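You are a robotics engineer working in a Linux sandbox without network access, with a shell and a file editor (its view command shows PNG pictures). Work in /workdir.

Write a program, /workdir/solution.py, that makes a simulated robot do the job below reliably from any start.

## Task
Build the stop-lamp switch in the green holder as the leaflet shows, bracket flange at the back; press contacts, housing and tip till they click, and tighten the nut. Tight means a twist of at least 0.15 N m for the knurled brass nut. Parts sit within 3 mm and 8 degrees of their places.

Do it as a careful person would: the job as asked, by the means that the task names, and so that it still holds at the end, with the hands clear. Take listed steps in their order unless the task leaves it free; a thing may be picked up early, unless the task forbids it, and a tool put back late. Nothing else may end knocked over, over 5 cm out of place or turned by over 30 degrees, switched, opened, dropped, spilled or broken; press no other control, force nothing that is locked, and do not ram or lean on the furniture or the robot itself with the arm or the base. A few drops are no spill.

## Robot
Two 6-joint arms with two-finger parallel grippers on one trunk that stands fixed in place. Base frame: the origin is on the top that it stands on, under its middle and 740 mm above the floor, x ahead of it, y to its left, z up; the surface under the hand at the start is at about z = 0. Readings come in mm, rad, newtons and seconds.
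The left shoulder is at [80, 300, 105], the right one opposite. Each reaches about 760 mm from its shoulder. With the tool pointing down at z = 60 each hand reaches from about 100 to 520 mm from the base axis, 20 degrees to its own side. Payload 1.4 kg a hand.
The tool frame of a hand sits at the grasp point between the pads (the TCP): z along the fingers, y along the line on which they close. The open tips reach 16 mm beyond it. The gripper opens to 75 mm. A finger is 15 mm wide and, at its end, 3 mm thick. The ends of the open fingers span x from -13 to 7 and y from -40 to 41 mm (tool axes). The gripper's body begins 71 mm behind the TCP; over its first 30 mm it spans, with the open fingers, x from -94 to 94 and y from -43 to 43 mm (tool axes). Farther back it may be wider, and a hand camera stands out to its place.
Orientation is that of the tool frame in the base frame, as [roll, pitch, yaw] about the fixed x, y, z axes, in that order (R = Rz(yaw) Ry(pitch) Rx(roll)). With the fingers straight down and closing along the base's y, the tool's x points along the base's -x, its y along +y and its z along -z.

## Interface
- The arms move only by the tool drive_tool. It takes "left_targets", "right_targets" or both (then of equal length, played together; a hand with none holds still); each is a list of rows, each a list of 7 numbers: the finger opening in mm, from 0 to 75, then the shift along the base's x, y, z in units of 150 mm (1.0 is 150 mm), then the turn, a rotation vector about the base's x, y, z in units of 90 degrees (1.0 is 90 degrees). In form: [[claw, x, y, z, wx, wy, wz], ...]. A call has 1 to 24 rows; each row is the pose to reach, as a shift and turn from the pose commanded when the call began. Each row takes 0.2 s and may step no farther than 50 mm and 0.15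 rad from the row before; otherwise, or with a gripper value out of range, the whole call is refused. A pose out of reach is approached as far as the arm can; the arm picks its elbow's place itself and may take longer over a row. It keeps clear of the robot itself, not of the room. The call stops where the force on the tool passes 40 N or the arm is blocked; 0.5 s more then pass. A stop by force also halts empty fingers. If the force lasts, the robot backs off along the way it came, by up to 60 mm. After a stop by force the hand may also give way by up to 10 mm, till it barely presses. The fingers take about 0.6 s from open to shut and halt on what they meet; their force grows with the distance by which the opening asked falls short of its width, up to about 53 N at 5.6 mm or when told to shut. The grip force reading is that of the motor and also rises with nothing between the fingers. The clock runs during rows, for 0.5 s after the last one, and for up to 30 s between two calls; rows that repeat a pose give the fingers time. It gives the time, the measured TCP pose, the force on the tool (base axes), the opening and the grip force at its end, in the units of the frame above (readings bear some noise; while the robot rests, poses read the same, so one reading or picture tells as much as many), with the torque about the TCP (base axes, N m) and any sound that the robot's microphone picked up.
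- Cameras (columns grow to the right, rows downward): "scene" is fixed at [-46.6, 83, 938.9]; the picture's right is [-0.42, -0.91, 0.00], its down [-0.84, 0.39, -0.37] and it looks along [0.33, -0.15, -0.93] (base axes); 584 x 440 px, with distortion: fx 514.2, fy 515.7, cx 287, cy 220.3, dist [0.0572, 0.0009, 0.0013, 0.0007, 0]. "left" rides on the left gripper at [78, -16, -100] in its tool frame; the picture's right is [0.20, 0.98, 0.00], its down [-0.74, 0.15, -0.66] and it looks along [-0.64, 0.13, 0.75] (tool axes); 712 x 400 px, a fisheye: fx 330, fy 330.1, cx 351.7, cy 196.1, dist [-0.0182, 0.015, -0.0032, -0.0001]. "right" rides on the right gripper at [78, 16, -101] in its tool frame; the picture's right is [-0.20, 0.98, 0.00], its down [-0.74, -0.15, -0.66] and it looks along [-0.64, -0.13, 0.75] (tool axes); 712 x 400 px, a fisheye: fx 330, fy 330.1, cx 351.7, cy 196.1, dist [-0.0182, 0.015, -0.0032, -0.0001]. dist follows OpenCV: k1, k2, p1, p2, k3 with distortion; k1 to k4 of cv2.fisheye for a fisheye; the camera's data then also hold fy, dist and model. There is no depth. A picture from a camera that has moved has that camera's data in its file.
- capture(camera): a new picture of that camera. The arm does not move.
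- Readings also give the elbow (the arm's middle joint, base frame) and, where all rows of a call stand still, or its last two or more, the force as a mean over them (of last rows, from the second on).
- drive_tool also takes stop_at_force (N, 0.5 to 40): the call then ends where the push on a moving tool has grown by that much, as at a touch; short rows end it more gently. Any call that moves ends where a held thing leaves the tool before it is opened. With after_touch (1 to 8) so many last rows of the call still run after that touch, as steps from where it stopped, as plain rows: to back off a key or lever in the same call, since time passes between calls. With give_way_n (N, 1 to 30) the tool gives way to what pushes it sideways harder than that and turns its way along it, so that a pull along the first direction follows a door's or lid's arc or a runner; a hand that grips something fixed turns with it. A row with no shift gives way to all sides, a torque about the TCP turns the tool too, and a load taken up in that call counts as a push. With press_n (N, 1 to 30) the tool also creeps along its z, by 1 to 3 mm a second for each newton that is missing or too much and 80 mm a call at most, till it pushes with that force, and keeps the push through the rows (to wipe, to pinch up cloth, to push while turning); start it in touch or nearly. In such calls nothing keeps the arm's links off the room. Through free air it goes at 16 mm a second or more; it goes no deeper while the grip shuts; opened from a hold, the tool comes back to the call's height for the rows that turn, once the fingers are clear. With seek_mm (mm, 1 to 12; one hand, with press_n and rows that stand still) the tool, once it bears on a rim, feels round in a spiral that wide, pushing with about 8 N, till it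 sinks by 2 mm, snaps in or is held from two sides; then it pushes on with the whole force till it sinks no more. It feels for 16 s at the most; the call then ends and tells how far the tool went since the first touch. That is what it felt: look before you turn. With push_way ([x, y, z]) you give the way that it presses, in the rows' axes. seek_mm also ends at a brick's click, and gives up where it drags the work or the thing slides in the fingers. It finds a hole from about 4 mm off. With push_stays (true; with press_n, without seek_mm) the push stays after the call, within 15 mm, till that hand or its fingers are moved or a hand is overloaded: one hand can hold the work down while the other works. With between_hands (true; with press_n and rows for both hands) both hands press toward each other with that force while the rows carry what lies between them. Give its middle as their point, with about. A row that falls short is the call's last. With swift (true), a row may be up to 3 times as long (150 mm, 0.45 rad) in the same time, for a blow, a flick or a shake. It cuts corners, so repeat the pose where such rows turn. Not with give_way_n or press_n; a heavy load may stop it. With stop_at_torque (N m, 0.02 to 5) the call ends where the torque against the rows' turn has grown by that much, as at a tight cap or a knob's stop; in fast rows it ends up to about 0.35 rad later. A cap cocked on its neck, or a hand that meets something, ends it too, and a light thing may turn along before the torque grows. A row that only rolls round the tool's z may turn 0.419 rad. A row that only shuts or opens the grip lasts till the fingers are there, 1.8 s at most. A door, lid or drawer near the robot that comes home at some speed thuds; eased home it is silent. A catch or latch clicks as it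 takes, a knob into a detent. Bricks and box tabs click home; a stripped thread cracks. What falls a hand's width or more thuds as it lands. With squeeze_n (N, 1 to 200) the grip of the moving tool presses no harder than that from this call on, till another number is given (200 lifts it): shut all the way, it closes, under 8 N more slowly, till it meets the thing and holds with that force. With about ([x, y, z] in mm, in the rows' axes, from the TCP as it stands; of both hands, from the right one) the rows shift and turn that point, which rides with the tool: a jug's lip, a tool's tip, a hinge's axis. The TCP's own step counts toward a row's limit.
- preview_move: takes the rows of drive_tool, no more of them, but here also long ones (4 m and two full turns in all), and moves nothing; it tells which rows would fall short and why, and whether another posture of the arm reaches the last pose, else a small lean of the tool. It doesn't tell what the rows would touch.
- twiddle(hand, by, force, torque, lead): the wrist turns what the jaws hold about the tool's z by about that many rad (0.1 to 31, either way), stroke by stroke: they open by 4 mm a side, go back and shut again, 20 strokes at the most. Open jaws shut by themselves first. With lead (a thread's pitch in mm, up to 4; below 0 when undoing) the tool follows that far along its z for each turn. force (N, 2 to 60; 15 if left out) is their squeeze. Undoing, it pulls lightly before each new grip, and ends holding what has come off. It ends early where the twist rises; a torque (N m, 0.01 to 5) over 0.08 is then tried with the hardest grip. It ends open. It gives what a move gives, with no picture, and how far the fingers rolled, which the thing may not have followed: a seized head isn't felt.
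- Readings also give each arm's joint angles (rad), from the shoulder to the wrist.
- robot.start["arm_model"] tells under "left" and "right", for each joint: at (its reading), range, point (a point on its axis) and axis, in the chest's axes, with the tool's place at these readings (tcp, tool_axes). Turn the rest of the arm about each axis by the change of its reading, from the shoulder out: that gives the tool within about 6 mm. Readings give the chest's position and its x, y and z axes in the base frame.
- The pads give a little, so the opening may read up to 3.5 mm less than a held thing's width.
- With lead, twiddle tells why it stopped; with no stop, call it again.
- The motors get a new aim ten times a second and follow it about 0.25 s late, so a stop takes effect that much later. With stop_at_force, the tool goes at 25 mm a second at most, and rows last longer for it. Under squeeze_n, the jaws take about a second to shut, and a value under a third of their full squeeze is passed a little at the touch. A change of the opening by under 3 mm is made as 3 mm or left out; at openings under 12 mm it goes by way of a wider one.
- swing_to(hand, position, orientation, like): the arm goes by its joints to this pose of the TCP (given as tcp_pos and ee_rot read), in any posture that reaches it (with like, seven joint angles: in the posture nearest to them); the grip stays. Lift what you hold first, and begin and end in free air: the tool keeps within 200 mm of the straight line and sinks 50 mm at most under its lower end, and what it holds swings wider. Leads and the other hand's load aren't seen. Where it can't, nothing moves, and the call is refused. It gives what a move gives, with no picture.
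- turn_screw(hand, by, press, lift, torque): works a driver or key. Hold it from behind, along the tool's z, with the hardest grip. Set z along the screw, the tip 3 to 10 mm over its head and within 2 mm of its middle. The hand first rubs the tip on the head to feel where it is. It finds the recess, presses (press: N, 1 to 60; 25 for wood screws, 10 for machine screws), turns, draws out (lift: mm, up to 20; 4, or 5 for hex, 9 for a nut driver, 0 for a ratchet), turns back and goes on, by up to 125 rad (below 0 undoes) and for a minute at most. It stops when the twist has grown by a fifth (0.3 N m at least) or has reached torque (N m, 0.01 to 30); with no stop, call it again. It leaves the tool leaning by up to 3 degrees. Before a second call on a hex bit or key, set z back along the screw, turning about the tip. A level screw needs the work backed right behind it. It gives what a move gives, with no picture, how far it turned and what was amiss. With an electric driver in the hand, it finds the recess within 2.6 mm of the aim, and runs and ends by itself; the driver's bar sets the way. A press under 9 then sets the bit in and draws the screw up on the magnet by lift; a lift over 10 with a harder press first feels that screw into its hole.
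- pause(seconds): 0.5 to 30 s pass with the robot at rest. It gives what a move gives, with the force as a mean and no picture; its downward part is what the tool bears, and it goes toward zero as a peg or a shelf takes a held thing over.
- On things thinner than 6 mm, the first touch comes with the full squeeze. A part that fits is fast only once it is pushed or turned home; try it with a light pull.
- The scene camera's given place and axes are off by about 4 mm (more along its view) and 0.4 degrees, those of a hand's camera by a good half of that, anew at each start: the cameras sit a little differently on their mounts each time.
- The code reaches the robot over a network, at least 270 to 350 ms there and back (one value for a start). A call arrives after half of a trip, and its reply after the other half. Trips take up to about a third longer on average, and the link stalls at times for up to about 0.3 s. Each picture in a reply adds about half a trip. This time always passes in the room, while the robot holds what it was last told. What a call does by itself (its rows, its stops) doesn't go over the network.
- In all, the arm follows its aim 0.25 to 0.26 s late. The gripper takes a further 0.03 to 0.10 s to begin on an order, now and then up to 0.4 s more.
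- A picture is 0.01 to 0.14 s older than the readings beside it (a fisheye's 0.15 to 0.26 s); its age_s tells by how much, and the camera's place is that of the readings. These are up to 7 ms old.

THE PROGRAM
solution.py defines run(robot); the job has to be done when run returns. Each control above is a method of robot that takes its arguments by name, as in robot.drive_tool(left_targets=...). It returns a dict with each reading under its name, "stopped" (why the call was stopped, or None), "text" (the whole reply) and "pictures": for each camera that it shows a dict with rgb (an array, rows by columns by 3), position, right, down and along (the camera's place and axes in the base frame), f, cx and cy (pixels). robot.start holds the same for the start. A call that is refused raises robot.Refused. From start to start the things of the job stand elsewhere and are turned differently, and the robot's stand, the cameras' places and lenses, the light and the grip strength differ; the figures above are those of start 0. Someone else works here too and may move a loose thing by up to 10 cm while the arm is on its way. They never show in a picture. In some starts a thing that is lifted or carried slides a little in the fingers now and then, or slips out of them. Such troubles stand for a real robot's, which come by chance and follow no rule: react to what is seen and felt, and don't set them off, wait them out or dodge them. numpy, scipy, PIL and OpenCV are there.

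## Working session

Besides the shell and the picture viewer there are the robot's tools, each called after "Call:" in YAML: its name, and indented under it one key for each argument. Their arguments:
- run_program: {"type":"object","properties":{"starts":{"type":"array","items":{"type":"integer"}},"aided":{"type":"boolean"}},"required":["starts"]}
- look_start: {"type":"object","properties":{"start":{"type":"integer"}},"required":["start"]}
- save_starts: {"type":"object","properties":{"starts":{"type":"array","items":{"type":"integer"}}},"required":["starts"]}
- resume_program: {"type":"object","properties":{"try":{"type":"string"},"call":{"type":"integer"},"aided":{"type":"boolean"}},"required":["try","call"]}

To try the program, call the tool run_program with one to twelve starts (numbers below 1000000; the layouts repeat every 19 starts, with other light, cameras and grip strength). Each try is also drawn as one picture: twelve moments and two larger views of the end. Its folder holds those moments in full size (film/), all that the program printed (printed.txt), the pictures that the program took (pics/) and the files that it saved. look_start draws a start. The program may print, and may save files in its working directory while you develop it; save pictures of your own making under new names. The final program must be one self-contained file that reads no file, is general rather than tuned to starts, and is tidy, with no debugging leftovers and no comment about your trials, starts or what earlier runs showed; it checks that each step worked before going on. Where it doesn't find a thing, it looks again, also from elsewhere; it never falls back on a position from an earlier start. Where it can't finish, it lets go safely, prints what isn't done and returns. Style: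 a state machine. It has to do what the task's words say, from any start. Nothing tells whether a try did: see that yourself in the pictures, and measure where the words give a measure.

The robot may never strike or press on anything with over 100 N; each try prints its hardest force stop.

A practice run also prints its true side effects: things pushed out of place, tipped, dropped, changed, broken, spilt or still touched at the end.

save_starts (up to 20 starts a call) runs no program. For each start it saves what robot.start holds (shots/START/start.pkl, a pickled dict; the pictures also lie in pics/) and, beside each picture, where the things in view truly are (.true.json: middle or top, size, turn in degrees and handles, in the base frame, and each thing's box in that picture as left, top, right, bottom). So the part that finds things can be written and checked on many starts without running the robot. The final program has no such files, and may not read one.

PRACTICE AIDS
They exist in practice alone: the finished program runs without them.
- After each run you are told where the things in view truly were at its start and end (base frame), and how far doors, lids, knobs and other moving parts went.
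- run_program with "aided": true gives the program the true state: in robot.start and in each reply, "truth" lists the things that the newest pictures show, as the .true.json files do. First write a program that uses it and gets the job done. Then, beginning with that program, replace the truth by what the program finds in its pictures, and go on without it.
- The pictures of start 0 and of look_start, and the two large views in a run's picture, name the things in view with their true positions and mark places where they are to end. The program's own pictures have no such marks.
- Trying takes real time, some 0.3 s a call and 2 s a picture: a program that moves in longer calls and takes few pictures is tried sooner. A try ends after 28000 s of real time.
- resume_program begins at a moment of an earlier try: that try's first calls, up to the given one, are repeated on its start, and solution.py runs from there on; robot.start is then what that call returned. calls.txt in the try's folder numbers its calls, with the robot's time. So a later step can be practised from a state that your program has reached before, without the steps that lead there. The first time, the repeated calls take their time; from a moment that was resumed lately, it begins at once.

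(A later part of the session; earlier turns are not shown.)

```bash
cd /workdir && cat src/c_models.py src/d_arm.py
```

```text
# ---------------------------------------------------------------------------- the hands

MIRROR = np.diag([1.0, -1, 1, 1])
TIP = 16.0


def finger_shape():
    """The finger on the tool's +y side, shut."""
    def inner(x, z):
        return np.array([x, -0.3 + 0.047 * (TIP - z), z])

    front = [inner(6, z) for z in (TIP, -10.4, -46)]
    outer = [p + Y * thick for p, thick in zip(front, (3.25, 6.5, 19.4))]
    back = [inner(-4.4, TIP), inner(-22.9, -2), inner(-55.6, -40)]
    waist, root = inner(-30.1, -10.4), [inner(6, -56), inner(-75, -56)]
    shape = Shape(1.5).path(outer).path(back).line(front[0], front[2])
    shape.line(outer[0], front[0]).line(front[0], back[0])
    shape.solid(front[:2] + outer[:2] + back[:2] + [waist, back[0] + 3 * Y, back[1] + 4 * Y, waist + 5 * Y])
    return shape.solid([front[1], outer[1], waist, waist + 5 * Y] + root + [p + 22 * Y for p in root])


def palm_shape(side):
    """The gripper's body with the wrist, and the camera on its arm."""
    y = 16 * side
    shape = Shape(12).box(96, 108, -71, -56, at=(-32, 0)).box(110, 100, -101, -71, at=(-39, 0))
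    shape.cone(76, 76, -150, -101, at=(-44, 0)).box(34, 36, -122, -86, at=(80, y))
    return shape.solid([(x, y + dy, z + dz) for x, z in ((-10, -135), (70, -122))
                        for dy in (-12, 12) for dz in (-14, 6)])


FINGER = finger_shape()
FINGER_SKIN = np.vstack([FINGER.skin(2)[FINGER.skin(2)[:, 2] > -4], FINGER.skin(6)])
CARRIAGE = Shape(20).box(100, 140, -101, -52, at=(-40, 0))
LINK_RADIUS = 45


def finger_places(opening):
    return [pose(Y * opening / 2), MIRROR @ pose(Y * opening / 2)]


# ---------------------------------------------------------------------------- fixtures

def holder_shape():
    shape = Shape(1.6).box(63.4, 89.3, 0.5, 8, "grey").box(40, 47.9, 8, 23, "green")
    shape.rim(16.75, 28.7, 23).rim(8.25, 36.2, 8, (-25.8, 0))
    for x, y in itertools.product((-22, 22), (-36, 36)):
        shape.cone(7.5, 7.5, 8, 10.9, "grey", (x, y), rims=(1,))
    return shape


def rack_shape():
    return Shape(2).box(43.7, 118.4, 0.3, 5, "grey").box(28, 110.8, 5, 21.4, "grey")


def stand_shape():
    shape = Shape(1.8).box(43.9, 120, 0.3, 4.9, "grey").box(21.9, 18, 4.9, 28, "grey", (1.1, 31.6))
    shape.cone(10.6, 10.6, 28, 33.4, "grey", (0, 31.6)).cone(16.5, 16.5, 4.9, 17, "dark", (0, -32.3))
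    return shape.cone(9.4, 9.4, 17, 21.8, "dark", (0, -32.3), rims=(1,))


HOLDER, RACK, STAND = holder_shape(), rack_shape(), stand_shape()
MAST = Shape(10).cone(106, 106, 0, 58).cone(96, 96, 58, 140).cone(56, 56, 140, 700)
FOOT = Shape(10).box(76, 204, 0, 12).cone(100, 100, 12, 110)


# ---------------------------------------------------------------------------- parts

def base_shape():
    shape = Shape(1.2).box(14, 25.9, 0, 12, "white", rims=(0,)).box(28.1, 34, 12, 14, "white")
    shape.box(24.2, 30.1, 14, 18.2, "white", rims=(1,)).cone(5.3, 5.3, 18.2, 26, "white", rims=(0,))
    shape.cone(5.3, 3, 26, 28, "white", rims=())
    return shape.rim(9.4, 4.5, 18.2, (0, 9)).rim(9.4, 4.5, 18.2, (0, -9))


def contact_shape():
    shape = Shape(0.8).box(9.8, 1, 16, 28, "yellow").box(6.3, 1, 0, 16, "yellow", rims=(0,))
    for y in (-0.7, 0.7):
        shape.path([(1.6 * np.cos(a), y, 23.4 + 1.6 * np.sin(a)) for a in np.linspace(0, 2 * np.pi, 11)])
    return shape


def spring_shape():
    return Shape(0.8).cone(8.2, 8.2, 0.2, 13.7, "dark")


def slider_shape():
    return Shape(1).box(15, 15, 0, 15.9, "yellow").ring(7.1, 15.9).rim(15, 15, 5.5).rim(15, 15, 8.9)


def plunger_shape():
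    shape = Shape(1).cone(4.4, 4.4, 0, 6.5, "dark", rims=(0,)).cone(10.8, 10.8, 6.5, 8.2, "dark")
    return shape.cone(5.5, 5.5, 8.2, 39.5, "dark", rims=()).cone(5.5, 3.6, 39.5, 41, "dark", rims=(1,))


def housing_shape():
    shape = Shape(1.3).box(28.2, 34.1, 0, 34.9, "blue").cone(11.6, 11.6, 34.9, 49.5, "grey", rims=(0,))
    shape.cone(11.6, 9.75, 49.5, 51, "grey", rims=(1,)).ring(5.9, 51)
    for y in (-14.3, 14.3):
        shape.box(16.5, 2.1, 34.9, 36.4, "blue", (0, y), rims=(1,))
    return shape


def bracket_shape():
    """The origin lies under the hole; the flange hangs down on the +x side."""
    profile = [(-14, 0), (-14, 2), (18, 2), (18, -20.1), (16, -20.1), (16, 0), (-14, 0)]
    shape = Shape(1.2).ring(12, 2)
    for y in (-13, 13):
        shape.path([(x, y, z) for x, z in profile])
    for x, z in profile[:5]:
        shape.line((x, -13, z), (x, 13, z))
    shape.solid(list(itertools.product((-14, 18), (-13, 13), (0, 2))), "yellow")
    return shape.solid(list(itertools.product((16, 18), (-13, 13), (-20.1, 2))), "yellow")


def washer_shape():
    return Shape(1.2).cone(23.8, 23.8, 0, 2, "grey").ring(12.5, 2)


def nut_shape():
    return Shape(1.2).cone(23.9, 23.9, 0, 8.8, "yellow").ring(11.7, 8.8)


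def tip_shape():
    return Shape(1).cone(13.2, 13.2, 0, 10.5, "red", rims=(0,)).cone(13.2, 11.2, 10.5, 11.6, "red", rims=(1,))


class Grip:
    """A pose of the tool in a part's frame, and the part's width between the fingers."""

    def __init__(self, place, width, cost=0.0):
        self.pose, self.width, self.cost = place, width, cost

    def near(self, other):
        return (norm(carry(self.pose, TIP * Z) - carry(other.pose, TIP * Z)) < 3
                and angle_between(self.pose[:3, 2], other.pose[:3, 2]) < 7 * DEG)


def pinch(axis, point, pitch, depth):
    """The pose of a tool that closes along an axis, with its tips some depth beyond a point."""
    along = turn(axis * pitch) @ -Z
    axes = np.c_[np.cross(axis, along), axis, along]
    return pose(point + (depth - TIP) * along - 0.8 * axes[:, 0], axes)


class Kind:
    """A kind of thing: its shape, colour and symmetry, how it can lie and how it can be held.

    A pinch is a closing axis, the width along it and the points, best first, to close on.
    """

    def __init__(self, shape, tint, fold, centre, pinches=(), flips=False):
        self.shape, self.tint, self.fold, self.flips = shape, tint, fold, flips
        self.centre = np.array(centre, float)
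        self.corners = np.vstack(shape.corners)
        self.size = 2 * np.linalg.norm(self.corners - self.centre, axis=1).max()
        self.rests = self.find_rests()
        self.grips = [Grip(pinch(axis, point, pitch, depth), width, 0.4 * rank + cost)
                      for axis, width, points in pinches for rank, point in enumerate(points)
                      for depth, cost in ((4.5, 0), (2.5, 0.4), (0.9, 1.5))
                      for pitch in np.arange(-24, 24) * 7.5 * DEG]

    def variants(self, place):
        """The poses that are the same as this one to the eye."""
        if self.fold == 0 and abs(place[2, 2]) < 0.9:
            level = place[:3, :3].T @ np.cross(Z, place[:3, 2])
            return [place @ spun(Z, heading(level)) @ twin for twin in self.twins(2)]
        return [place @ twin for twin in self.twins(24)]

    def twins(self, steps=1):
        """The turns that leave the thing looking the same; a round one has as many as asked."""
        count = self.fold or steps
        turns = [spun(Z, 2 * np.pi * index / count) for index in range(count)]
        over = pose(self.centre) @ spun(X, np.pi) @ pose(-self.centre)
        return turns + [over @ t for t in turns] * self.flips

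    def find_rests(self):
        """Poses on the plane z = 0 that the thing keeps, the most upright first."""
        hull = ConvexHull(self.corners).equations
        depths = -(hull[:, :3] @ self.centre + hull[:, 3])
        downs = []
        for plane, depth in sorted(zip(hull, depths), key=lambda pair: pair[0][2]):
            foot = self.centre + depth * plane[:3]
            stable = (hull[:, :3] @ foot + hull[:, 3]).max() < 0.01
            alike = [twin[:3, :3] @ plane[:3] for twin in self.twins(64)]
            if stable and all(angle_between(a, b) > 9 * DEG for a in alike for b, _ in downs):
                downs.append((plane[:3], depth))
        rests = []
        for down, depth in downs:
            rotation = turn_onto(down, -Z) if down[2] < 0.999 else turn(X * np.pi)
            rests.append(pose(depth * Z - rotation @ self.centre, rotation))
        return rests

    def yaws(self, rest):
        """The turns about the vertical that make a rest look different."""
        period = 2 * np.pi
        if abs(rest[2, 2]) > 0.99:
            period = period / self.fold if self.fold else 0.1
        elif self.flips:
            period = np.pi
        return np.arange(0, period - 0.01, 10 * DEG)


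BRACKET_POINTS = [(15, 0, 1), (17, 0, -2), (9, 0, 1)]
KINDS = {
    "base": Kind(base_shape(), "white", 2, (0, 0, 13), [(X, 28.1, [(0, 0, 17.5), (0, 0, 13)]), (Y, 34, [(0, 0, 17.5), (0, 0, 13)])]),
    "contact": Kind(contact_shape(), "yellow", 2, (0, 0, 15), [(X, 9.8, [(0, 0, 24.5)])]),
    "spring": Kind(spring_shape(), "dark", 0, (0, 0, 6.95), [(X, 8.2, [(0, 0, 10), (0, 0, 7)])], flips=True),
    "slider": Kind(slider_shape(), "yellow", 4, (0, 0, 8), [(X, 15, [(0, 0, 11), (0, 0, 8)])]),
    "plunger": Kind(plunger_shape(), "dark", 0, (0, 0, 20), [(X, 5.5, [(0, 0, 31), (0, 0, 25)])]),
    "housing": Kind(housing_shape(), "blue", 2, (0, 0, 22), [(X, 28.2, [(0, 0, 25)]), (Y, 34.1, [(0, 0, 25)])]),
    "bracket": Kind(bracket_shape(), "yellow", 1, (8.3, 0, -3.4), [(Y, 26, BRACKET_POINTS), (-Y, 26, BRACKET_POINTS)]),
    "washer": Kind(washer_shape(), "grey", 0, (0, 0, 1), [(X, 23.8, [(0, 0, 1)])], flips=True),
    "nut": Kind(nut_shape(), "yellow", 0, (0, 0, 4.4), [(X, 23.9, [(0, 0, 6), (0, 0, 4.4)])], flips=True),
    "tip": Kind(tip_shape(), "red", 0, (0, 0, 6), [(X, 13.2, [(0, 0, 7.5), (0, 0, 6)])]),
    "rack": Kind(RACK, "grey", 2, (0, 0, 10)),
    "stand": Kind(STAND, "grey", 1, (0, 0, 5))}


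# ---------------------------------------------------------------------------- arms

JOINTS = [0, 1, 3, 4, 5, 6]
FINGERS_DOWN = np.diag([-1.0, 1, -1])
POSE_WEIGHT = np.array([1, 1, 1, 150, 150, 150])


class Stopped(Exception):
    """The robot ended a move early."""


class Chain:
    """An arm's kinematics, as the robot reads them or with their errors.

    The errors are the joints' zeros, the sag of three joints, the tool's seat and the base's place.
    """

    SPREAD = np.array([0.03] + [0.035] * 5 + [0.008] * 3 + [1.0] * 3 + [0.004] * 3 + [8.0] * 2)

    def __init__(self, start, side):
        model = start["arm_model"][side]
        chest = np.array(start["chest position"], float).round()
        self.home = np.array(model["at"])[JOINTS]
        self.limits = np.array(model["range"])[JOINTS]
        self.points = np.array(model["point"])[JOINTS] + chest
        self.axes = unit(np.array(model["axis"])[JOINTS])
        self.tool = pose(model["tcp"] + chest,
                         Rotation.from_matrix(np.array(model["tool_axes"]).T).as_matrix())
        self.errors = None

    def links(self, joints):
        """The tool's pose, and each joint's axis and a point on it."""
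        rotation, shift, axes, points = np.eye(3), np.zeros(3), [], []
        for axis, point, angle in zip(self.axes, self.points, joints - self.home):
            axes.append(rotation @ axis)
            points.append(rotation @ point + shift)
            rotation = rotation @ turn(axis * angle)
            shift = points[-1] - rotation @ point
        return pose(shift, rotation) @ self.tool, np.array(axes), np.array(points)

    def plain(self, joints):
        tool, axes, points = self.links(joints)
        return tool, np.vstack([np.cross(axes, tool[:3, 3] - points).T, axes.T])

    def forward(self, joints):
        """The tool's pose and its Jacobian."""
        tool, jacobian = self.plain(joints)
        if self.errors is None:
            return tool, jacobian
        sag = np.r_[0, self.errors[6:9] * jacobian[2, 1:4] / 300, 0, 0]
        tool, jacobian = self.plain(joints + self.errors[:6] + sag)
        tool = tool @ pose(self.errors[9:12], turn(self.errors[12:15]))
        return shifted(tool, np.r_[self.errors[15:], 0]), jacobian

    def guess(self, tool):
        """Joint angles from the arm's build, good enough to start from."""
        base, shoulder, elbow, wrist, cross, flange = self.points
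        centre = np.r_[flange[:2], cross[2]]
        aim = carry(tool @ inverse(self.tool), centre) - base
        swing = heading(aim)
        local = turn(-Z * swing) @ tool[:3, :3] @ self.tool[:3, :3].T
        pitch = np.arctan2(local[0, 2], local[2, 2])
        roll, spin = -np.arcsin(np.clip(local[1, 2], -1, 1)), np.arctan2(local[1, 0], local[1, 1])
        aim = np.array([norm(aim[:2]), 0, aim[2]]) + base - shoulder - turn(Y * pitch) @ (centre - wrist)
        aim, upper, fore = aim[::2], (elbow - shoulder)[::2], (wrist - elbow)[::2]
        a, b = norm(upper), norm(fore)
        bend = np.arccos(np.clip((aim @ aim - a * a - b * b) / (2 * a * b), -1, 1))
        first = heading(upper) - heading(aim) - np.arctan2(b * np.sin(bend), a + b * np.cos(bend))
        second = bend - heading(upper) + heading(fore)
        signs = np.sign((self.axes * [Z, Y, Y, Y, X, Z]).sum(axis=1))
        return self.home + signs * [swing, first, second, wrap(pitch - first - second), roll, spin]

    def solve(self, tool, joints=None):
        """The joint angles for a tool pose, limits aside; None where there are none."""
        joints = self.guess(tool) if joints is None else joints
        for _ in range(10):
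            reached, jacobian = self.forward(joints)
            miss = gap(tool, reached) * POSE_WEIGHT
            if np.abs(miss).max() < 0.02:
                return joints
            weighted = jacobian * POSE_WEIGHT[:, None]
            step = np.linalg.solve(weighted.T @ weighted + 4 * np.eye(6), weighted.T @ miss)
            joints = joints + step * min(1, 0.4 / np.abs(step).max())
        return None

    def room(self, joints):
        """How far the joints are from their nearest limit."""
        if joints is None:
            return -1.0
        return float(min((joints - self.limits[:, 0]).min(), (self.limits[:, 1] - joints).min()))


class Arm:
    """One arm: where its hand truly is, what it was last told, and its moves."""

    FRICTION = np.array([1, 4, 2.5, 6.5, 7.5, 8]) * 1e-3
    MOST_LAG = np.array([25, 35, 40, 45, 40, 45]) * 1e-3
    JOINT_STIFFNESS = np.array([300, 420, 280, 15, 15, 15]) * 1e3
    READ_NOISE = 1.5e-3
    MARGIN = 0.04

    def __init__(self, robot, side):
        self.robot, self.side, self.reply = robot, side, robot.start
        self.sign = 1 if side == "right" else -1
        self.told, self.true = Chain(robot.start, side), Chain(robot.start, side)
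        self.true.errors = np.zeros(len(Chain.SPREAD))
        self.base = self.told.points[0]
        self.palm = palm_shape(self.sign)
        lens = np.array([[-0.2031, -0.7385, -0.643], [0.9792, -0.1533, -0.1332], [0, -0.6565, 0.7543]])
        if side == "left":
            lens = np.diag([1, -1, 1]) @ lens @ np.diag([-1, 1, 1])
        self.mount = pose([78.2, 16.2 * self.sign, -98.5], Rotation.from_matrix(lens).as_matrix())
        self.read = self.told.home.copy()
        self.command = self.read.copy()
        self.bias, self.way, self.jitter = np.zeros((3, 6))
        self.grip, self.opening = 75.0, 75.0
        self.sightings, self.sounds = [], ""

    @property
    def joints(self):
        return self.read + self.bias

    @property
    def tool(self):
        return self.true.forward(self.joints)[0]

    @property
    def force(self):
        return np.array(self.reply[self.side + "_contact_force"], float)

    def solids(self, tool=None, opening=None):
        tool = self.tool if tool is None else tool
        places = finger_places(self.opening if opening is None else opening)
        return [(FINGER, tool @ place) for place in places] + [(self.palm, tool)]

    def balls(self, joints):
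        """Centres of balls that cover the links from the shoulder to the wrist."""
        shoulder, elbow, wrist, cross, flange = self.told.links(joints)[2][1:]
        shares = np.linspace(0, 1, 7)[:, None]
        return np.vstack([shoulder + shares * (elbow - shoulder), elbow + shares * (wrist - elbow),
                          cross, flange])

    def reach(self, tool, joints=None):
        """The joint angles that truly bring the tool to a pose, or None."""
        if joints is None and self.true.room(self.true.guess(tool)) < -0.2:
            return None
        joints = self.true.solve(tool, joints)
        return joints if self.true.room(joints) > self.MARGIN else None

    def attitude(self, point, spin, lean=0.0, tilt=0.0):
        """A tool orientation, told against the line from the arm's base to a point."""
        return (turn(Z * heading(point - self.base)) @ turn(-Y * lean) @ turn(X * tilt)
                @ turn(Z * spin) @ FINGERS_DOWN)

    # ------------------------------------------------------------------------ seeing

    def take(self, reply):
        self.reply = reply
        self.sounds += str(reply.get("heard") or "")
        self.opening = float(reply[self.side + "_opening"])
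        angles = np.array(reply[self.side + "_joint angles"], float)[JOINTS]
        tool = pose(reply[self.side + "_tcp_pos"],
                    Rotation.from_euler("xyz", reply[self.side + "_ee_rot"]).as_matrix())
        solved = self.told.solve(tool, angles)
        self.read = angles if solved is None else (angles + solved) / 2
        return reply

    def look(self):
        """A picture from the hand's camera, placed by the calibrated readings."""
        view = View(self.robot.capture(camera=self.side)["pictures"][self.side])
        view.arm, view.joints = self, self.read.copy()
        view.pose = self.tool @ self.mount
        view.hand = self.solids(inverse(self.mount))[:2] + [(CARRIAGE, inverse(self.mount))]
        return view

    def fit_mount(self, views):
        """Finds the camera's seat on the hand from the fingers in (view, opening) pairs."""
        def settle(start):
            place, score = start, 0
            for view, opening in views:
                view.pose, view.hand = place, []
                fingers = [(FINGER, at) for at in finger_places(opening)]
                fit = fit_camera(view, fingers, stiffness(3, 0.003), prior=self.mount)
                place, score = fit.pose, score + fit.agreement
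            return score / len(views), place

        starts = [shifted(self.mount, [0, y, z]) for y in (-4, -2, 0, 2, 4) for z in (-4.5, -1.5, 1.5, 4.5)]
        score, self.mount = max(map(settle, starts), key=lambda result: result[0])
        return score

    def calibrate(self):
        """Fits the chain's errors to all sightings of the fixtures."""
        for robust in (np.inf, 60, 25, 25):
            normal = np.diag(1 / Chain.SPREAD ** 2)
            pull = -normal @ self.true.errors
            for joints, camera, information in self.sightings:
                tool, jacobian = self.true.forward(joints)
                lever = np.eye(6)
                lever[:3, 3:] = np.cross(np.eye(3), camera[:3, 3] - tool[:3, 3]).T
                slopes = lever @ np.c_[jacobian, jacobian[:, 1:4] * jacobian[2, 1:4] / 300,
                                       np.kron(np.eye(2), tool[:3, :3]), np.eye(6)[:, :2]]
                play = slopes[:, :6] * self.READ_NOISE
                weight = np.linalg.inv(np.linalg.inv(information + stiffness(50, 1)) + play @ play.T
                                       + np.linalg.inv(stiffness(0.15, 0.0005)))
                miss = gap(camera, tool @ self.mount)
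                weight = weight / (1 + miss @ weight @ miss / robust)
                normal, pull = normal + slopes.T @ weight @ slopes, pull + slopes.T @ weight @ miss
            self.true.errors = self.true.errors + np.linalg.solve(normal, pull)
        self.bias = np.zeros(6)

    def learn(self, view, information):
        """Takes the hand's pose from a view whose camera was fitted to the fixtures."""
        if all(np.abs(view.joints - sighting[0]).max() > 0.1 for sighting in self.sightings):
            self.sightings.append((view.joints, view.pose, information))
            self.calibrate()
        joints = self.true.solve(view.pose @ inverse(self.mount), self.joints)
        if joints is not None and np.array_equal(view.joints, self.read):
            self.bias = joints - self.read

    # ------------------------------------------------------------------------ moving

    def rows(self, commands):
        origin = self.told.plain(self.command)[0]
        steps = [gap(self.told.plain(command)[0], origin) for command in commands]
        return [[float(v) for v in (self.grip, *step[:3] / 150, *step[3:] / (np.pi / 2))] for step in steps]

    def send(self, commands, **options):
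        """Plays joint commands as rows; raises Stopped if the robot ends the move early."""
        low, high = self.told.limits[:, 0] + 0.004, self.told.limits[:, 1] - 0.004
        commands = [np.clip(command, low, high) for command in commands]
        for first in range(0, len(commands), 22):
            batch = commands[first:first + 22]
            reply = self.take(self.robot.drive_tool(**{self.side + "_targets": self.rows(batch)}, **options))
            trace(self, batch)  # dev
            self.command = batch[-1]
            if reply["stopped"]:
                self.forget_command()
                raise Stopped(reply["stopped"])

    def forget_command(self):
        self.command, self.way, self.jitter = self.read.copy(), np.zeros(6), np.zeros(6)

    def spread(self, commands, pace):
        """Fills in rows between the commands, so that no row is longer than pace."""
        rows, last = [], self.command
        for command in commands:
            moves = np.array([self.told.plain(last + share * (command - last))[1] @ (command - last)
                              for share in (0, 0.5, 1)])
            count = int(np.ceil(max(np.linalg.norm(moves[:, :3], axis=1).max() / pace,
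                                    np.linalg.norm(moves[:, 3:], axis=1).max() / 0.13,
                                    np.abs(command - last)[:3].max() / 0.1, 1e-3)))
            rows += [last + (command - last) * (i + 1) / count for i in range(count)]
            last = command
        return rows

    def travel(self, waypoints, pace=36):
        """Goes through joint waypoints in free air."""
        self.bias, self.jitter = np.zeros((2, 6))
        for a, b in zip([self.command] + waypoints, waypoints):
            self.way = np.where(np.abs(b - a) > 2 * self.FRICTION, np.sign(b - a), self.way)
        rows = self.spread(waypoints, pace)
        self.send(rows + [rows[-1]])
        if (np.abs(self.command - self.read) > self.MOST_LAG).any():
            note("anchor", self.side, ((self.command - self.read) * 1e3).round(1), self.reply["text"][-300:])  # dev
            self.forget_command()

    def line(self, tool, stride):
        """Joint waypoints along the straight line to a pose, as far as it is within reach."""
        waypoints = [self.joints - self.jitter]
        origin = self.true.forward(waypoints[0])[0]
        step = gap(tool, origin)
        count = int(np.ceil(max(norm(step[:3]) / stride, norm(step[3:]) / 0.1, 1e-3)))
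        for index in range(count):
            joints = self.true.solve(nudged(origin, step * (index + 1) / count), waypoints[-1])
            if self.true.room(joints) < 0:
                break
            waypoints.append(joints)
        return waypoints

    def glide(self, tool, trust=0.6, stride=4):
        """Goes straight to a pose near by, leading each joint across its friction where it turns.

        The arm jitters round its aim, so the next move makes up for only a share of the miss.
        """
        waypoints = self.line(tool, stride)
        rows, lead, mark = [], self.command - waypoints[0], waypoints[0]
        for joints in waypoints[1:]:
            moved = ((joints - mark) * self.way > 0) | (np.abs(joints - mark) > 0.2 * self.FRICTION)
            way = np.where(moved, np.sign(joints - mark), self.way)
            lead = lead + (way - self.way) * self.FRICTION
            self.way, mark = way, np.where(moved, joints, mark)
            rows.append(mark + lead)
        if rows:
            rows = self.spread(rows, 45)
            self.send(rows + [rows[-1]])
            self.jitter = (1 - trust) * (self.joints - mark)

    def miss(self, tool, point):
        """How far a point that rides with the tool is from where a tool pose would put it."""
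        return carry(tool, point) - carry(self.tool, point)

    def settle(self, tool, tolerance=0.7):
        """Goes to a pose again and again till the fingertips come to rest close to it."""
        for trust in (0.7, 0.5, 0.5, 0.4, 0.4, 0.4):
            if norm(self.miss(tool, TIP * Z)) < tolerance and norm(gap(tool, self.tool)[3:]) < 0.025:
                break
            self.glide(tool, trust)
            tolerance += 0.04

    def load(self, force):
        """How far the command must lead the joints for the tool to push with a force."""
        return self.true.forward(self.joints)[1][:3].T @ force / self.JOINT_STIFFNESS

    def set_grip(self, opening, **options):
        self.grip = float(np.clip(opening, 0, 75))
        self.send([self.command] * 3, **options)
```

```bash
cd /workdir && cat src/e_bench.py src/g_plan.py src/h_setup.py
```

```text
# ---------------------------------------------------------------------------- the bench

class Floor:
    """Where the cameras have seen bare table, and how high whatever covers the rest may be."""

    CELL = 4
    CORNER = np.array([-120, -640])

    def __init__(self):
        self.free = np.zeros((210, 320), bool)
        self.cells = np.dstack([*np.indices(self.free.shape)]) * self.CELL + self.CORNER
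        self.heights = np.zeros(self.free.shape, np.float32)

    def carve(self, view):
        points = np.dstack([self.cells, np.zeros(self.free.shape)])
        pixels = view.project(points)
        rays = unit(points - view.eye)
        bare = sample(cv2.erode(view.tint("table"), np.ones((3, 3))), pixels) > 0.6
        self.free |= bare & view.shows(pixels) & (rays[..., 2] < -0.45) & (rays @ view.pose[:3, 2] > 0.3)

    def outline(self, shape, place, grow):
        """The cells under a shape."""
        mask = np.zeros(self.free.shape, np.uint8)
        for corners in shape.corners:
            hull = cv2.convexHull(np.float32(carry(place, corners)[:, :2] - self.CORNER)[:, ::-1] / self.CELL)
            cv2.fillConvexPoly(mask, hull.round().astype(np.int32), 1)
        return cv2.distanceTransform(1 - mask, cv2.DIST_L2, 3) <= grow / self.CELL

    def explain(self, shape, place):
        top = min(60, carry(place, np.vstack(shape.corners))[:, 2].max())
        self.free |= self.outline(shape, place, 7 + 0.25 * top)

    def update(self, behind):
        """Large covered patches are the leaflets, leaning back from x = behind on, or the wall."""
        covered = cv2.morphologyEx(np.uint8(~self.free), cv2.MORPH_OPEN, np.ones((3, 3), np.uint8))
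        large = cv2.morphologyEx(covered, cv2.MORPH_OPEN, np.ones((15, 15), np.uint8)) > 0
        large = (cv2.dilate(np.uint8(large), np.ones((7, 7), np.uint8)) & covered) > 0
        leaning = large & (self.cells[..., 0] > behind)
        run = np.zeros(self.free.shape)
        for row in range(1, len(run)):
            run[row] = (run[row - 1] + self.CELL) * leaning[row]
        beside = cv2.dilate(np.uint8(self.free & (self.cells[..., 0] > 170)), np.ones((131, 1), np.uint8))
        wall = (np.cumsum(beside, axis=1) == 0) & (self.cells[..., 1] < -440)
        self.small = (covered > 0) & ~large
        self.heights = np.where(wall, 600, np.maximum(run * 1.45, 36 * self.small).clip(0, 270))
        self.beyond = cv2.erode(np.uint8(large), np.ones((7, 7), np.uint8)) > 0
        self.levels = np.r_[5:45:10, 50:300:15]
        self.gaps = np.array([cv2.distanceTransform(np.uint8(self.heights < level), cv2.DIST_L2, 5)
                              for level in self.levels]) * self.CELL - self.CELL / 2

    def cell(self, points):
        row, column = ((np.asarray(points)[..., :2] - self.CORNER) / self.CELL).round().astype(int).T
        return row.clip(0, self.free.shape[0] - 1), column.clip(0, self.free.shape[1] - 1)

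    def distance(self, points):
        """About how far the points are from the things that no model explains."""
        aside = self.gaps[(slice(None), *self.cell(points))]
        above = points[:, 2] - self.levels[:, None] - 5
        return np.where(aside > 0, np.hypot(aside, above.clip(0)), above).min(axis=0)


class Bench:
    """The two arms, all that is known to stand on the table, and safe ways between it."""

    def __init__(self, robot):
        self.robot = robot
        self.right, self.left = Arm(robot, "right"), Arm(robot, "left")
        self.floor = Floor()
        self.things = {"mast": (MAST, pose())}
        for arm in (self.right, self.left):
            self.things[arm.side + " foot"] = (FOOT, pose([*arm.base[:2], 0]))
        self.held = {}
        self.ceiling = 55

    @property
    def holder(self):
        return self.things["holder"][1]

    def other(self, arm):
        return self.left if arm is self.right else self.right

    def put(self, name, shape, place):
        self.things[name] = (shape, place)

    def loads(self):
        return [(self.held[arm.side][0], arm.tool @ self.held[arm.side][1])
                for arm in (self.right, self.left) if arm.side in self.held]

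    def look(self, arm):
        view = arm.look()
        view.other_hands = self.other(arm).solids()
        return view

    def look_from_above(self):
        view = View(self.robot.capture(camera="scene")["pictures"]["scene"])
        view.other_hands = self.right.solids() + self.left.solids()
        return view

    def support(self, point):
        """The height of the fixtures' top, or of the table, under a point."""
        top, foot = np.array([[point[0], point[1], 40.0]]), np.array([point[0], point[1], 0.0])
        shares = [shape.first_hits(carry(inverse(place), top), carry(inverse(place), foot), 0)[0]
                  for shape, place in self.fixtures()]
        return 40 * (1 - min([1] + shares))

    def fixtures(self):
        return [self.things[name] for name in ("holder", "rack", "stand") if name in self.things]

    def near(self, point, radius, skip=()):
        """The things that come within about a radius of a point."""
        found = []
        for name, (shape, place) in self.things.items():
            local = (point - place[:3, 3]) @ place[:3, :3]
            if name not in skip and norm(local - local.clip(shape.low, shape.high)) < radius:
                found.append((shape, place))
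        return found

    def distance(self, points, skip=(), limit=60):
        """The least distance of some points from the known things."""
        middle = points.mean(axis=0)
        radius = np.linalg.norm(points - middle, axis=1).max()
        return min([limit] + [shape.distance(carry(inverse(place), points)).min()
                              for shape, place in self.near(middle, radius + limit, skip)])

    def room(self, points, skip=(), limit=60):
        """The least distance of some points from all that stands on the table."""
        return min(self.distance(points, skip, limit), self.floor.distance(points).min())

    def finger_gap(self, tool, opening, skip=(), things=None):
        """How far the fingers keep from the table and the known things, finely measured."""
        fingers = [tool @ place for place in finger_places(opening)]
        points = np.vstack([carry(place, FINGER_SKIN) for place in fingers])
        least = min(8, points[:, 2].min()) if things is None else 8
        for shape, place in self.near(tool[:3, 3], 75 + opening / 2, skip) if things is None else things:
            local = carry(inverse(place), points)
            local = local[((local > shape.low - 8) & (local < shape.high + 8)).all(axis=1)]
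            apart = shape.distance(local).min() if len(local) else 8
            if apart < least + 3 and shape not in (MAST, FOOT):
                skin = shape.skin(2)
                skin = skin[((skin > local.min(axis=0) - 8) & (skin < local.max(axis=0) + 8)).all(axis=1)] if len(local) else skin
                apart = min([apart] + [FINGER.distance(carry(inverse(finger) @ place, skin)).min(initial=8) for finger in fingers])
            least = min(least, apart)
        return float(least)

    def body_gap(self, arm, joints, skip=()):
        """How far the palm, the camera and the links keep from the table and the things."""
        palm = carry(arm.true.forward(joints)[0], arm.palm.skin(18))
        balls = arm.balls(joints)[3:]
        return float(min(palm[:, 2].min(), self.room(palm, skip),
                         self.room(balls, (arm.side + " foot",), 100) - LINK_RADIUS))

    def arm_gap(self, arm, joints, other_joints=None):
        """How far one arm keeps from the other, less the distance that the robot itself wants."""
        other = self.other(arm)
        other_joints = other.joints if other_joints is None else other_joints
        gaps = [cKDTree(other.balls(other_joints)).query(arm.balls(joints))[0].min() - 2 * LINK_RADIUS]
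        for a, p, b, q in ((arm, joints, other, other_joints), (other, other_joints, arm, joints)):
            hand = np.vstack([carry(place, shape.skin(18)) for shape, place in a.solids(a.true.forward(p)[0])])
            gaps.append(cKDTree(b.balls(q)).query(hand)[0].min() - LINK_RADIUS)
            tool = b.true.forward(q)[0]
            if a is arm and np.linalg.norm(hand - tool[:3, 3], axis=1).min() < 220:
                gaps += [shape.distance(carry(inverse(place), hand)).min() for shape, place in b.solids(tool)]
        return float(min(gaps)) - 12

    def clearance(self, arm, joints):
        """How far an arm in a posture, with its load, keeps from everything."""
        tool = arm.true.forward(joints)[0]
        solids = arm.solids(tool, max(arm.opening, arm.grip))[:2]
        if arm.side in self.held:
            shape, seat = self.held[arm.side]
            solids.append((shape, tool @ seat))
        points = np.vstack([carry(place, shape.skin(7)) for shape, place in solids])
        return min(points[:, 2].min() - self.ceiling, self.room(points), self.body_gap(arm, joints),
                   self.arm_gap(arm, joints))

    def raised(self, arm, joints, rise, inward=0):
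        """A posture with the hand higher and nearer the arm's base, leaning if it has to."""
        tool = arm.true.forward(joints)[0]
        radial = unit((tool[:3, 3] - arm.base) * [1, 1, 0])
        for lean in np.arange(0, 60, 4) * DEG:
            aim = nudged(tool, np.r_[rise * Z - inward * radial, np.cross(radial, Z) * lean])
            result = arm.true.solve(aim, joints)
            if arm.true.room(result) > 0.02:
                return result
        return None

    def path_clear(self, arm, waypoints, margin):
        """Whether the way keeps the margin; near its ends, as much of it as they have."""
        postures = [waypoints[0]]
        for a, b in zip(waypoints, waypoints[1:]):
            count = int(np.abs((b - a) * [450, 400, 350, 250, 200, 130]).max() / 14) + 1
            postures += [a + (b - a) * (i + 1) / count for i in range(count)]
        ends = [self.clearance(arm, joints) for joints in (postures[0], postures[-1])]
        count = len(postures) - 1
        for index in sorted(range(1, count), key=lambda i: -(i & -i)):
            needed = min(margin, ends[0] + 2 * index - 3, ends[1] + 2 * (count - index) - 3)
            if self.clearance(arm, postures[index]) < needed:
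                return False
        return True

    def route(self, arm, goal, margin=14, start=None):
        """Joint waypoints from where the arm is to a posture, over and round the things."""
        start = arm.joints if start is None else start
        if self.path_clear(arm, [start, goal], margin):
            return [goal]
        heights = [arm.true.forward(joints)[0][2, 3] for joints in (start, goal)]
        for inward, level in itertools.product((0, 60, 130), (70, 100, 130, 165, 210)):
            vias = []
            for joints, height in zip((start, goal), heights):
                top = self.raised(arm, joints, max(level - height, 0))
                radius = norm((arm.true.forward(joints)[0][:3, 3] - arm.base)[:2])
                pull = min(inward, radius - 200)
                vias.append([top, self.raised(arm, top, 0, pull)] if pull > 0 and top is not None else [top])
            path = vias[0] + vias[1][::-1] + [goal]
            if all(joints is not None for joints in path) and self.path_clear(arm, [start] + path, margin):
                return path
        return None

    def go(self, arm, goal, margin=14):
        """Takes an arm to a posture, after the other arm has made room if it must."""
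        path = None if self.arm_gap(arm, goal) < 5 else self.route(arm, goal, margin)
        other = self.other(arm)
        if path is None and np.abs(other.joints - self.parking(other)).max() > 0.15:
            aside = self.route(other, self.parking(other), 8)
            if aside is not None:
                other.travel(aside)
                path = self.route(arm, goal, margin)
        if path is None:
            path = self.route(arm, goal, 4)
        if path is not None:
            arm.travel(path)
        return path is not None

    def parking(self, arm):
        point = arm.base * [1, 1, 0] + [190, 70 * (arm is self.left), 125]
        return arm.reach(pose(point, arm.attitude(point, 0)))

    def outlook(self, arm, target, distance, spin=0.0, tilt=0.0, lean=0.0, sight=(0, -0.25, 1)):
        """A free posture in which the camera sees a point in the given direction of its own."""
        for farther in (0, 20, 45, 80):
            for extra in np.arange(0, 50, 4) * DEG:
                rotation = arm.attitude(target, spin, lean + extra, tilt)
                eye = target - (distance + farther) * rotation @ arm.mount[:3, :3] @ unit(sight)
                joints = arm.reach(pose(eye - rotation @ arm.mount[:3, 3], rotation))
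                if joints is not None:
                    if self.clearance(arm, joints) > 16:
                        return joints
                    break
        return None


# ---------------------------------------------------------------------------- choosing grips

FINGER_ENDS = np.vstack([carry(place, FINGER.corners[0]) for place in finger_places(0)])
STOPOVER_COST = 5.0


class Site:
    """A pose in which a part is taken or left, the lift above it and how far it may fall."""

    def __init__(self, name, kind, place, lift, drop=0.0, taking=False, final=False, lean_cost=1.0):
        self.name, self.kind, self.place = name, kind, place
        self.lift, self.drop, self.taking, self.final, self.lean_cost = lift, drop, taking, final, lean_cost
        self.onward = 0.0

    def holds(self, arm, grips):
        """For each grip, the ways of holding here that pass the quick tests, cheapest first."""
        poses = np.array([grip.pose for grip in grips])
        widths = np.array([grip.width for grip in grips])
        result = {}
        for place in self.kind.variants(self.place):
            tools, rooms = place @ poses, {}
            ends = (tools[:, 2, :3] @ FINGER_ENDS.T).min(axis=1) + tools[:, 2, 3]
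            ends = ends - np.abs(tools[:, 2, 1]) * (widths / 2 + 2) + self.drop
            for index in np.flatnonzero((tools[:, 2, 2] < -0.48) & (np.abs(tools[:, 2, 1]) < 0.5) & (ends > -0.3)):
                tool = tools[index]
                key = tuple(tool[:3, :2].round(3).ravel())
                if key not in rooms:
                    rooms[key] = min(arm.true.room(arm.true.guess(shifted(tool, lift * Z)) - arm.true.errors[:6])
                                     for lift in (0, self.lift))
                if rooms[key] > 0.01:
                    lean = np.arccos(min(1, -tool[2, 2])) / (25 * DEG)
                    cost = self.lean_cost * lean ** 2 + 6 * max(0, 0.16 - rooms[key]) + 2 * abs(tool[2, 1])
                    result.setdefault(grips[index], []).append(Hold(self, arm, grips[index], place, cost))
        return {grip: sorted(holds, key=lambda hold: hold.cost) for grip, holds in result.items()}


class Hold:
    """One grip on a part at one site: where the tool is then and what that costs."""

    def __init__(self, site, arm, grip, place, cost):
        self.site, self.arm, self.grip, self.place, self.cost = site, arm, grip, place, cost
        self.tool = place @ grip.pose
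        self.twin = inverse(site.place) @ place
        self.checked, self.opening, self.drop = False, grip.width + 8, 0.0

    def rank(self, doubt):
        return self.cost + (0 if self.checked else doubt)

    def check(self, bench):
        """Adds what tight room costs; infinite where the hand doesn't fit."""
        site, width, skip = self.site, self.grip.width, (self.site.name,)
        self.checked, plain, self.cost = True, self.cost, np.inf
        if site.taking and bench.finger_gap(self.tool, width + 1.5, things=[(site.kind.shape, self.place)]) < 0:
            return
        flat = np.ptp(carry(self.place, site.kind.corners)[:, 2]) < 3
        spares, best = (9, 6, 4.5) if site.taking else (5, 3.6), np.inf
        for spare, drop in itertools.product(spares, np.linspace(0, site.drop, 4 if site.drop else 1)):
            extra = 0.25 * (spares[0] - spare) + 0.2 * drop
            if extra >= best:
                continue
            tool = shifted(self.tool, drop * Z)
            near = min(bench.finger_gap(tool, opening, skip) for opening in (width, width + spare))
            if near < (-0.3 if flat else 0.4):
                continue
            aside = min(bench.finger_gap(shifted(tool, lift * Z), width + spare, skip) for lift in (3, 8, 16))
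            tips = np.vstack([carry(tool @ place, FINGER.skin(7)) for place in finger_places(width + spare)])
            unknown = bench.floor.distance(tips).min()
            extra += 0.4 * max(0, 1.5 - near) + 0.6 * max(0, 4 - aside) + 0.5 * max(0, 5 - unknown)
            if aside > 0.4 and unknown > -3 and extra < best:
                best, self.opening, self.drop = extra, width + spare, drop
        postures = [self.arm.reach(shifted(self.tool, lift * Z)) for lift in (0, site.lift / 2, site.lift)
                    if np.isfinite(best)]
        if postures and all(joints is not None for joints in postures):
            body = min(bench.body_gap(self.arm, joints, skip) for joints in postures)
            self.cost = plain + best + 0.15 * max(0, 15 - body) if body > 3 else np.inf


def cheapest(bench, choices, most=np.inf):
    """Of (cost, lists of holds) choices about the cheapest, as its cost and one hold of each list."""
    for checks in range(1200):
        doubt = 0.4 + 0.012 * checks
        live = [(cost + sum(holds[0].rank(doubt) for holds in lists), cost, lists) for cost, lists in choices
                if cost + sum(holds[0].cost for holds in lists) < most]
        if not live:
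            break
        total, _, lists = min(live, key=lambda choice: choice[0])
        unchecked = [holds for holds in lists if not holds[0].checked]
        if not unchecked:
            return total, [holds[0] for holds in lists]
        unchecked[-1][0].check(bench)
        unchecked[-1].sort(key=lambda hold: hold.rank(doubt))
    return np.inf, None


def cheapest_move(bench, arm, source, targets, most=np.inf):
    """The cheapest pair of holds, with the same grip, at the source and at one of the targets."""
    takes = source.holds(arm, source.kind.grips)
    choices = [(site.onward + grip.cost, [takes[grip], leaves]) for site in targets if takes
               for grip, leaves in site.holds(arm, list(takes)).items()]
    return cheapest(bench, choices, most)


def free_spot(bench, arm, name, kind):
    """A bare place on the table where this hand leaves a part for the right hand."""
    spots = [np.array([x, y, 0.0]) for x in range(120, 420, 12) for y in range(-330, 100, 12)]

    def cost(spot):
        radius = norm((spot - bench.right.base)[:2])
        room = bench.room(np.array([spot + 3 * Z]), (name,), 90) - kind.size / 2
        stretch = max(0, norm((spot - arm.base)[:2]) - 380)
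        return 3 * max(0, 55 - room) + 0.6 * abs(radius - 255) + stretch + 0.15 * norm(spot - bench.holder[:3, 3])

    return min(spots, key=cost)


def steadiness(kind, rest):
    """The tilt that a resting part takes without falling over; a round one may roll."""
    corners = carry(rest, kind.corners)
    feet = corners[corners[:, 2] < 0.25][:, :2]
    if kind.fold == 0 and abs(rest[2, 2]) < 0.5:
        return np.ptp(feet, axis=0).max() / kind.size
    margin = cv2.pointPolygonTest(cv2.convexHull(np.float32(feet)), (0.0, 0.0), True)
    return margin / carry(rest, kind.centre)[2]


def stopovers(bench, arm, seat):
    """Sites on the table from which a part gets to its seat, with the cost of the way on."""
    name, kind = seat.name, seat.kind
    spot = free_spot(bench, arm, name, kind)
    sites = [Site(name, kind, pose(spot, turn(Z * yaw)) @ rest, 30, drop=1.0)
             for rest in kind.rests if steadiness(kind, rest) > 0.41 for yaw in kind.yaws(rest)[::2]]
    holds = {site: site.holds(bench.right, kind.grips) for site in sites}
    ahead = {grip: grip.cost + cheapest(bench, [(0, [ends])])[0]
             for grip, ends in seat.holds(bench.right, [g for g in kind.grips if g.cost < 0.85]).items()}
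    for site in sites:
        site.onward = np.inf
    for _ in range(3):
        for site in sites:
            site.onward = min([site.onward] + [STOPOVER_COST + starts[0].cost + ahead[grip]
                                               for grip, starts in holds[site].items() if grip in ahead])
        ahead = {}
        for site in sites:
            for grip, ends in holds[site].items():
                ahead[grip] = min(ahead.get(grip, np.inf), grip.cost + ends[0].cost + site.onward)
    return [site for site in sites if np.isfinite(site.onward)]


def way_to_watch(bench, shape, place, busy):
    """Waypoints to where the left camera sees a part and the holder from the side, or None."""
    arm, target = bench.left, carry(place, np.vstack(shape.corners).mean(axis=0))
    right_tool = bench.right.true.forward(busy[0])[0]
    right_eye = carry(right_tool, bench.right.mount[:3, 3])
    covers = bench.right.solids(right_tool) + bench.near(target, 200)
    lowest = carry(place, shape.skin(3))
    lowest = lowest[lowest[:, 2] < lowest[:, 2].min() + 14]
    marks = carry(bench.holder, HOLDER.points[HOLDER.points[:, 2] > 7][::12]) + 0.5 * Z

    def merit(eye):
        shares = []
        for points in (lowest, marks):
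            hidden = np.zeros(len(points), bool)
            for thing, at in covers:
                hidden |= thing.hides(carry(inverse(at), points), carry(inverse(at), eye), -0.3)
            shares.append(1 - hidden.mean())
        across = np.sin(angle_between(eye - target, right_eye - target))
        return shares[0] * min(1, 2 * shares[1]) * across * (200 / norm(eye - target)) ** 0.7

    def framed(camera):
        seen = unit(carry(inverse(camera), [target, bench.holder[:3, 3] + 15 * Z]))
        aside = np.abs(seen[:, 0])
        return ((aside < 0.68) & (seen[:, 1] > -0.42) & (seen[:, 1] < np.minimum(0.3, 0.8 * aside - 0.08))
                & (seen[:, 2] > 0)).all()

    def free(joints):
        return all(bench.arm_gap(arm, joints, other) > 9 for other in busy) and bench.clearance(arm, joints) > 8

    toward = heading(arm.base - target)
    eyes = [target + distance * np.array([np.cos(toward + a) * np.cos(e), np.sin(toward + a) * np.cos(e), np.sin(e)])
            for distance in (200, 230, 260, 300) for a in np.arange(-40, 41, 13) * DEG
            for e in np.array([13, 21, 30, 40]) * DEG]
    camera = arm.tool @ arm.mount
    staying = merit(camera[:3, 3]) if framed(camera) and free(arm.joints) else 0
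    for value, eye in sorted(((merit(eye), eye) for eye in eyes), key=lambda e: -e[0]):
        if staying > 0.8 * value:
            break
        options = []
        for lean, spin in itertools.product(np.arange(2, 80, 9) * DEG, np.arange(-100, 101, 25) * DEG):
            rotation = arm.attitude(eye, spin, lean)
            tool = pose(eye - rotation @ arm.mount[:3, 3], rotation)
            tips = carry(tool, TIP * Z)
            if tips[2] > bench.ceiling + 12 and tips[1] > target[1] + 35 and framed(tool @ arm.mount):
                options.append((-norm((tips - right_tool[:3, 3])[:2]), tool))
        for _, tool in sorted(options, key=lambda option: option[0])[:4]:
            joints = arm.reach(tool)
            path = bench.route(arm, joints, 7) if joints is not None and free(joints) else None
            if path is not None:
                return path
    return [] if staying else None


# ---------------------------------------------------------------------------- getting ready

class Trouble(Exception):
    """A step could not be done."""


CALIBRATION_LOOKS = [(255, 0, 0, 0, 0), (230, 50, 0, 0, 0.3), (200, 95, 0, 0, 0), (205, 20, 20, 5, -0.4),
                     (205, -45, 0, 0, -0.3), (200, -95, 0, 0, 0), (205, -20, -18, 5, 0.4), (200, 0, 0, 22, 0)]


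def fit_mounts(bench):
    """Draws both hands back and finds their cameras' seats from the open and the narrow fingers."""
    for arm in (bench.right, bench.left):
        views = [(View(bench.robot.start["pictures"][arm.side]), arm.opening)]
        arm.grip = 14.0
        arm.travel([bench.parking(arm)])
        views.append((arm.look(), arm.opening))
        score = arm.fit_mount(views)
        note(arm.side, "mount", round(score, 2), arm.mount[:3, 3].round(2))  # dev


def calibrate(bench, arm):
    """Looks at the holder from many postures to learn the arm's errors; gives the pictures."""
    views = []
    for distance, spin, tilt, lean, aside in CALIBRATION_LOOKS:
        goal = bench.outlook(arm, carry(bench.holder, 15 * Z), distance, spin * DEG * arm.sign,
                             tilt * DEG, lean * DEG, (aside, -0.22, 1))
        if goal is not None and bench.go(arm, goal):
            view = bench.look(arm)
            if (len(arm.sightings) > 3 and register(bench, view)) or register(bench, view, rough=True):
                views.append(view)
    return views


def look_at(bench, arm, target, distance=225, spins=(0, 50, -50, 100)):
    """A picture of a place on the table, or None if the hand can't get a view of it."""
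    for spin in spins:
        goal = bench.outlook(arm, target, distance, spin * DEG * arm.sign, sight=(0, -0.17, 1))
        if goal is not None and bench.go(arm, goal):
            view = bench.look(arm)
            register(bench, view)
            return view
    return None


def sweep(bench, arm, shift=0):
    """Pictures of the arm's half of the table."""
    views = []
    for index, y in enumerate((-270, -140, -10) if arm is bench.right else (120, 250)):
        for x in (130, 260, 390)[::1 if index % 2 == 0 else -1]:
            target = np.array([x + shift, bench.holder[1, 3] + y - shift, 0])
            target[0] = max(target[0], arm.base[0] + np.sqrt(max(0, 160 ** 2 - (target[1] - arm.base[1]) ** 2)))
            spins = (60, 100, 0, -60) if x < 200 else (0, 50, -50, 100)
            views.append(look_at(bench, arm, target, spins=spins[::-1] if shift else spins))
    return [view for view in views if view is not None]
```

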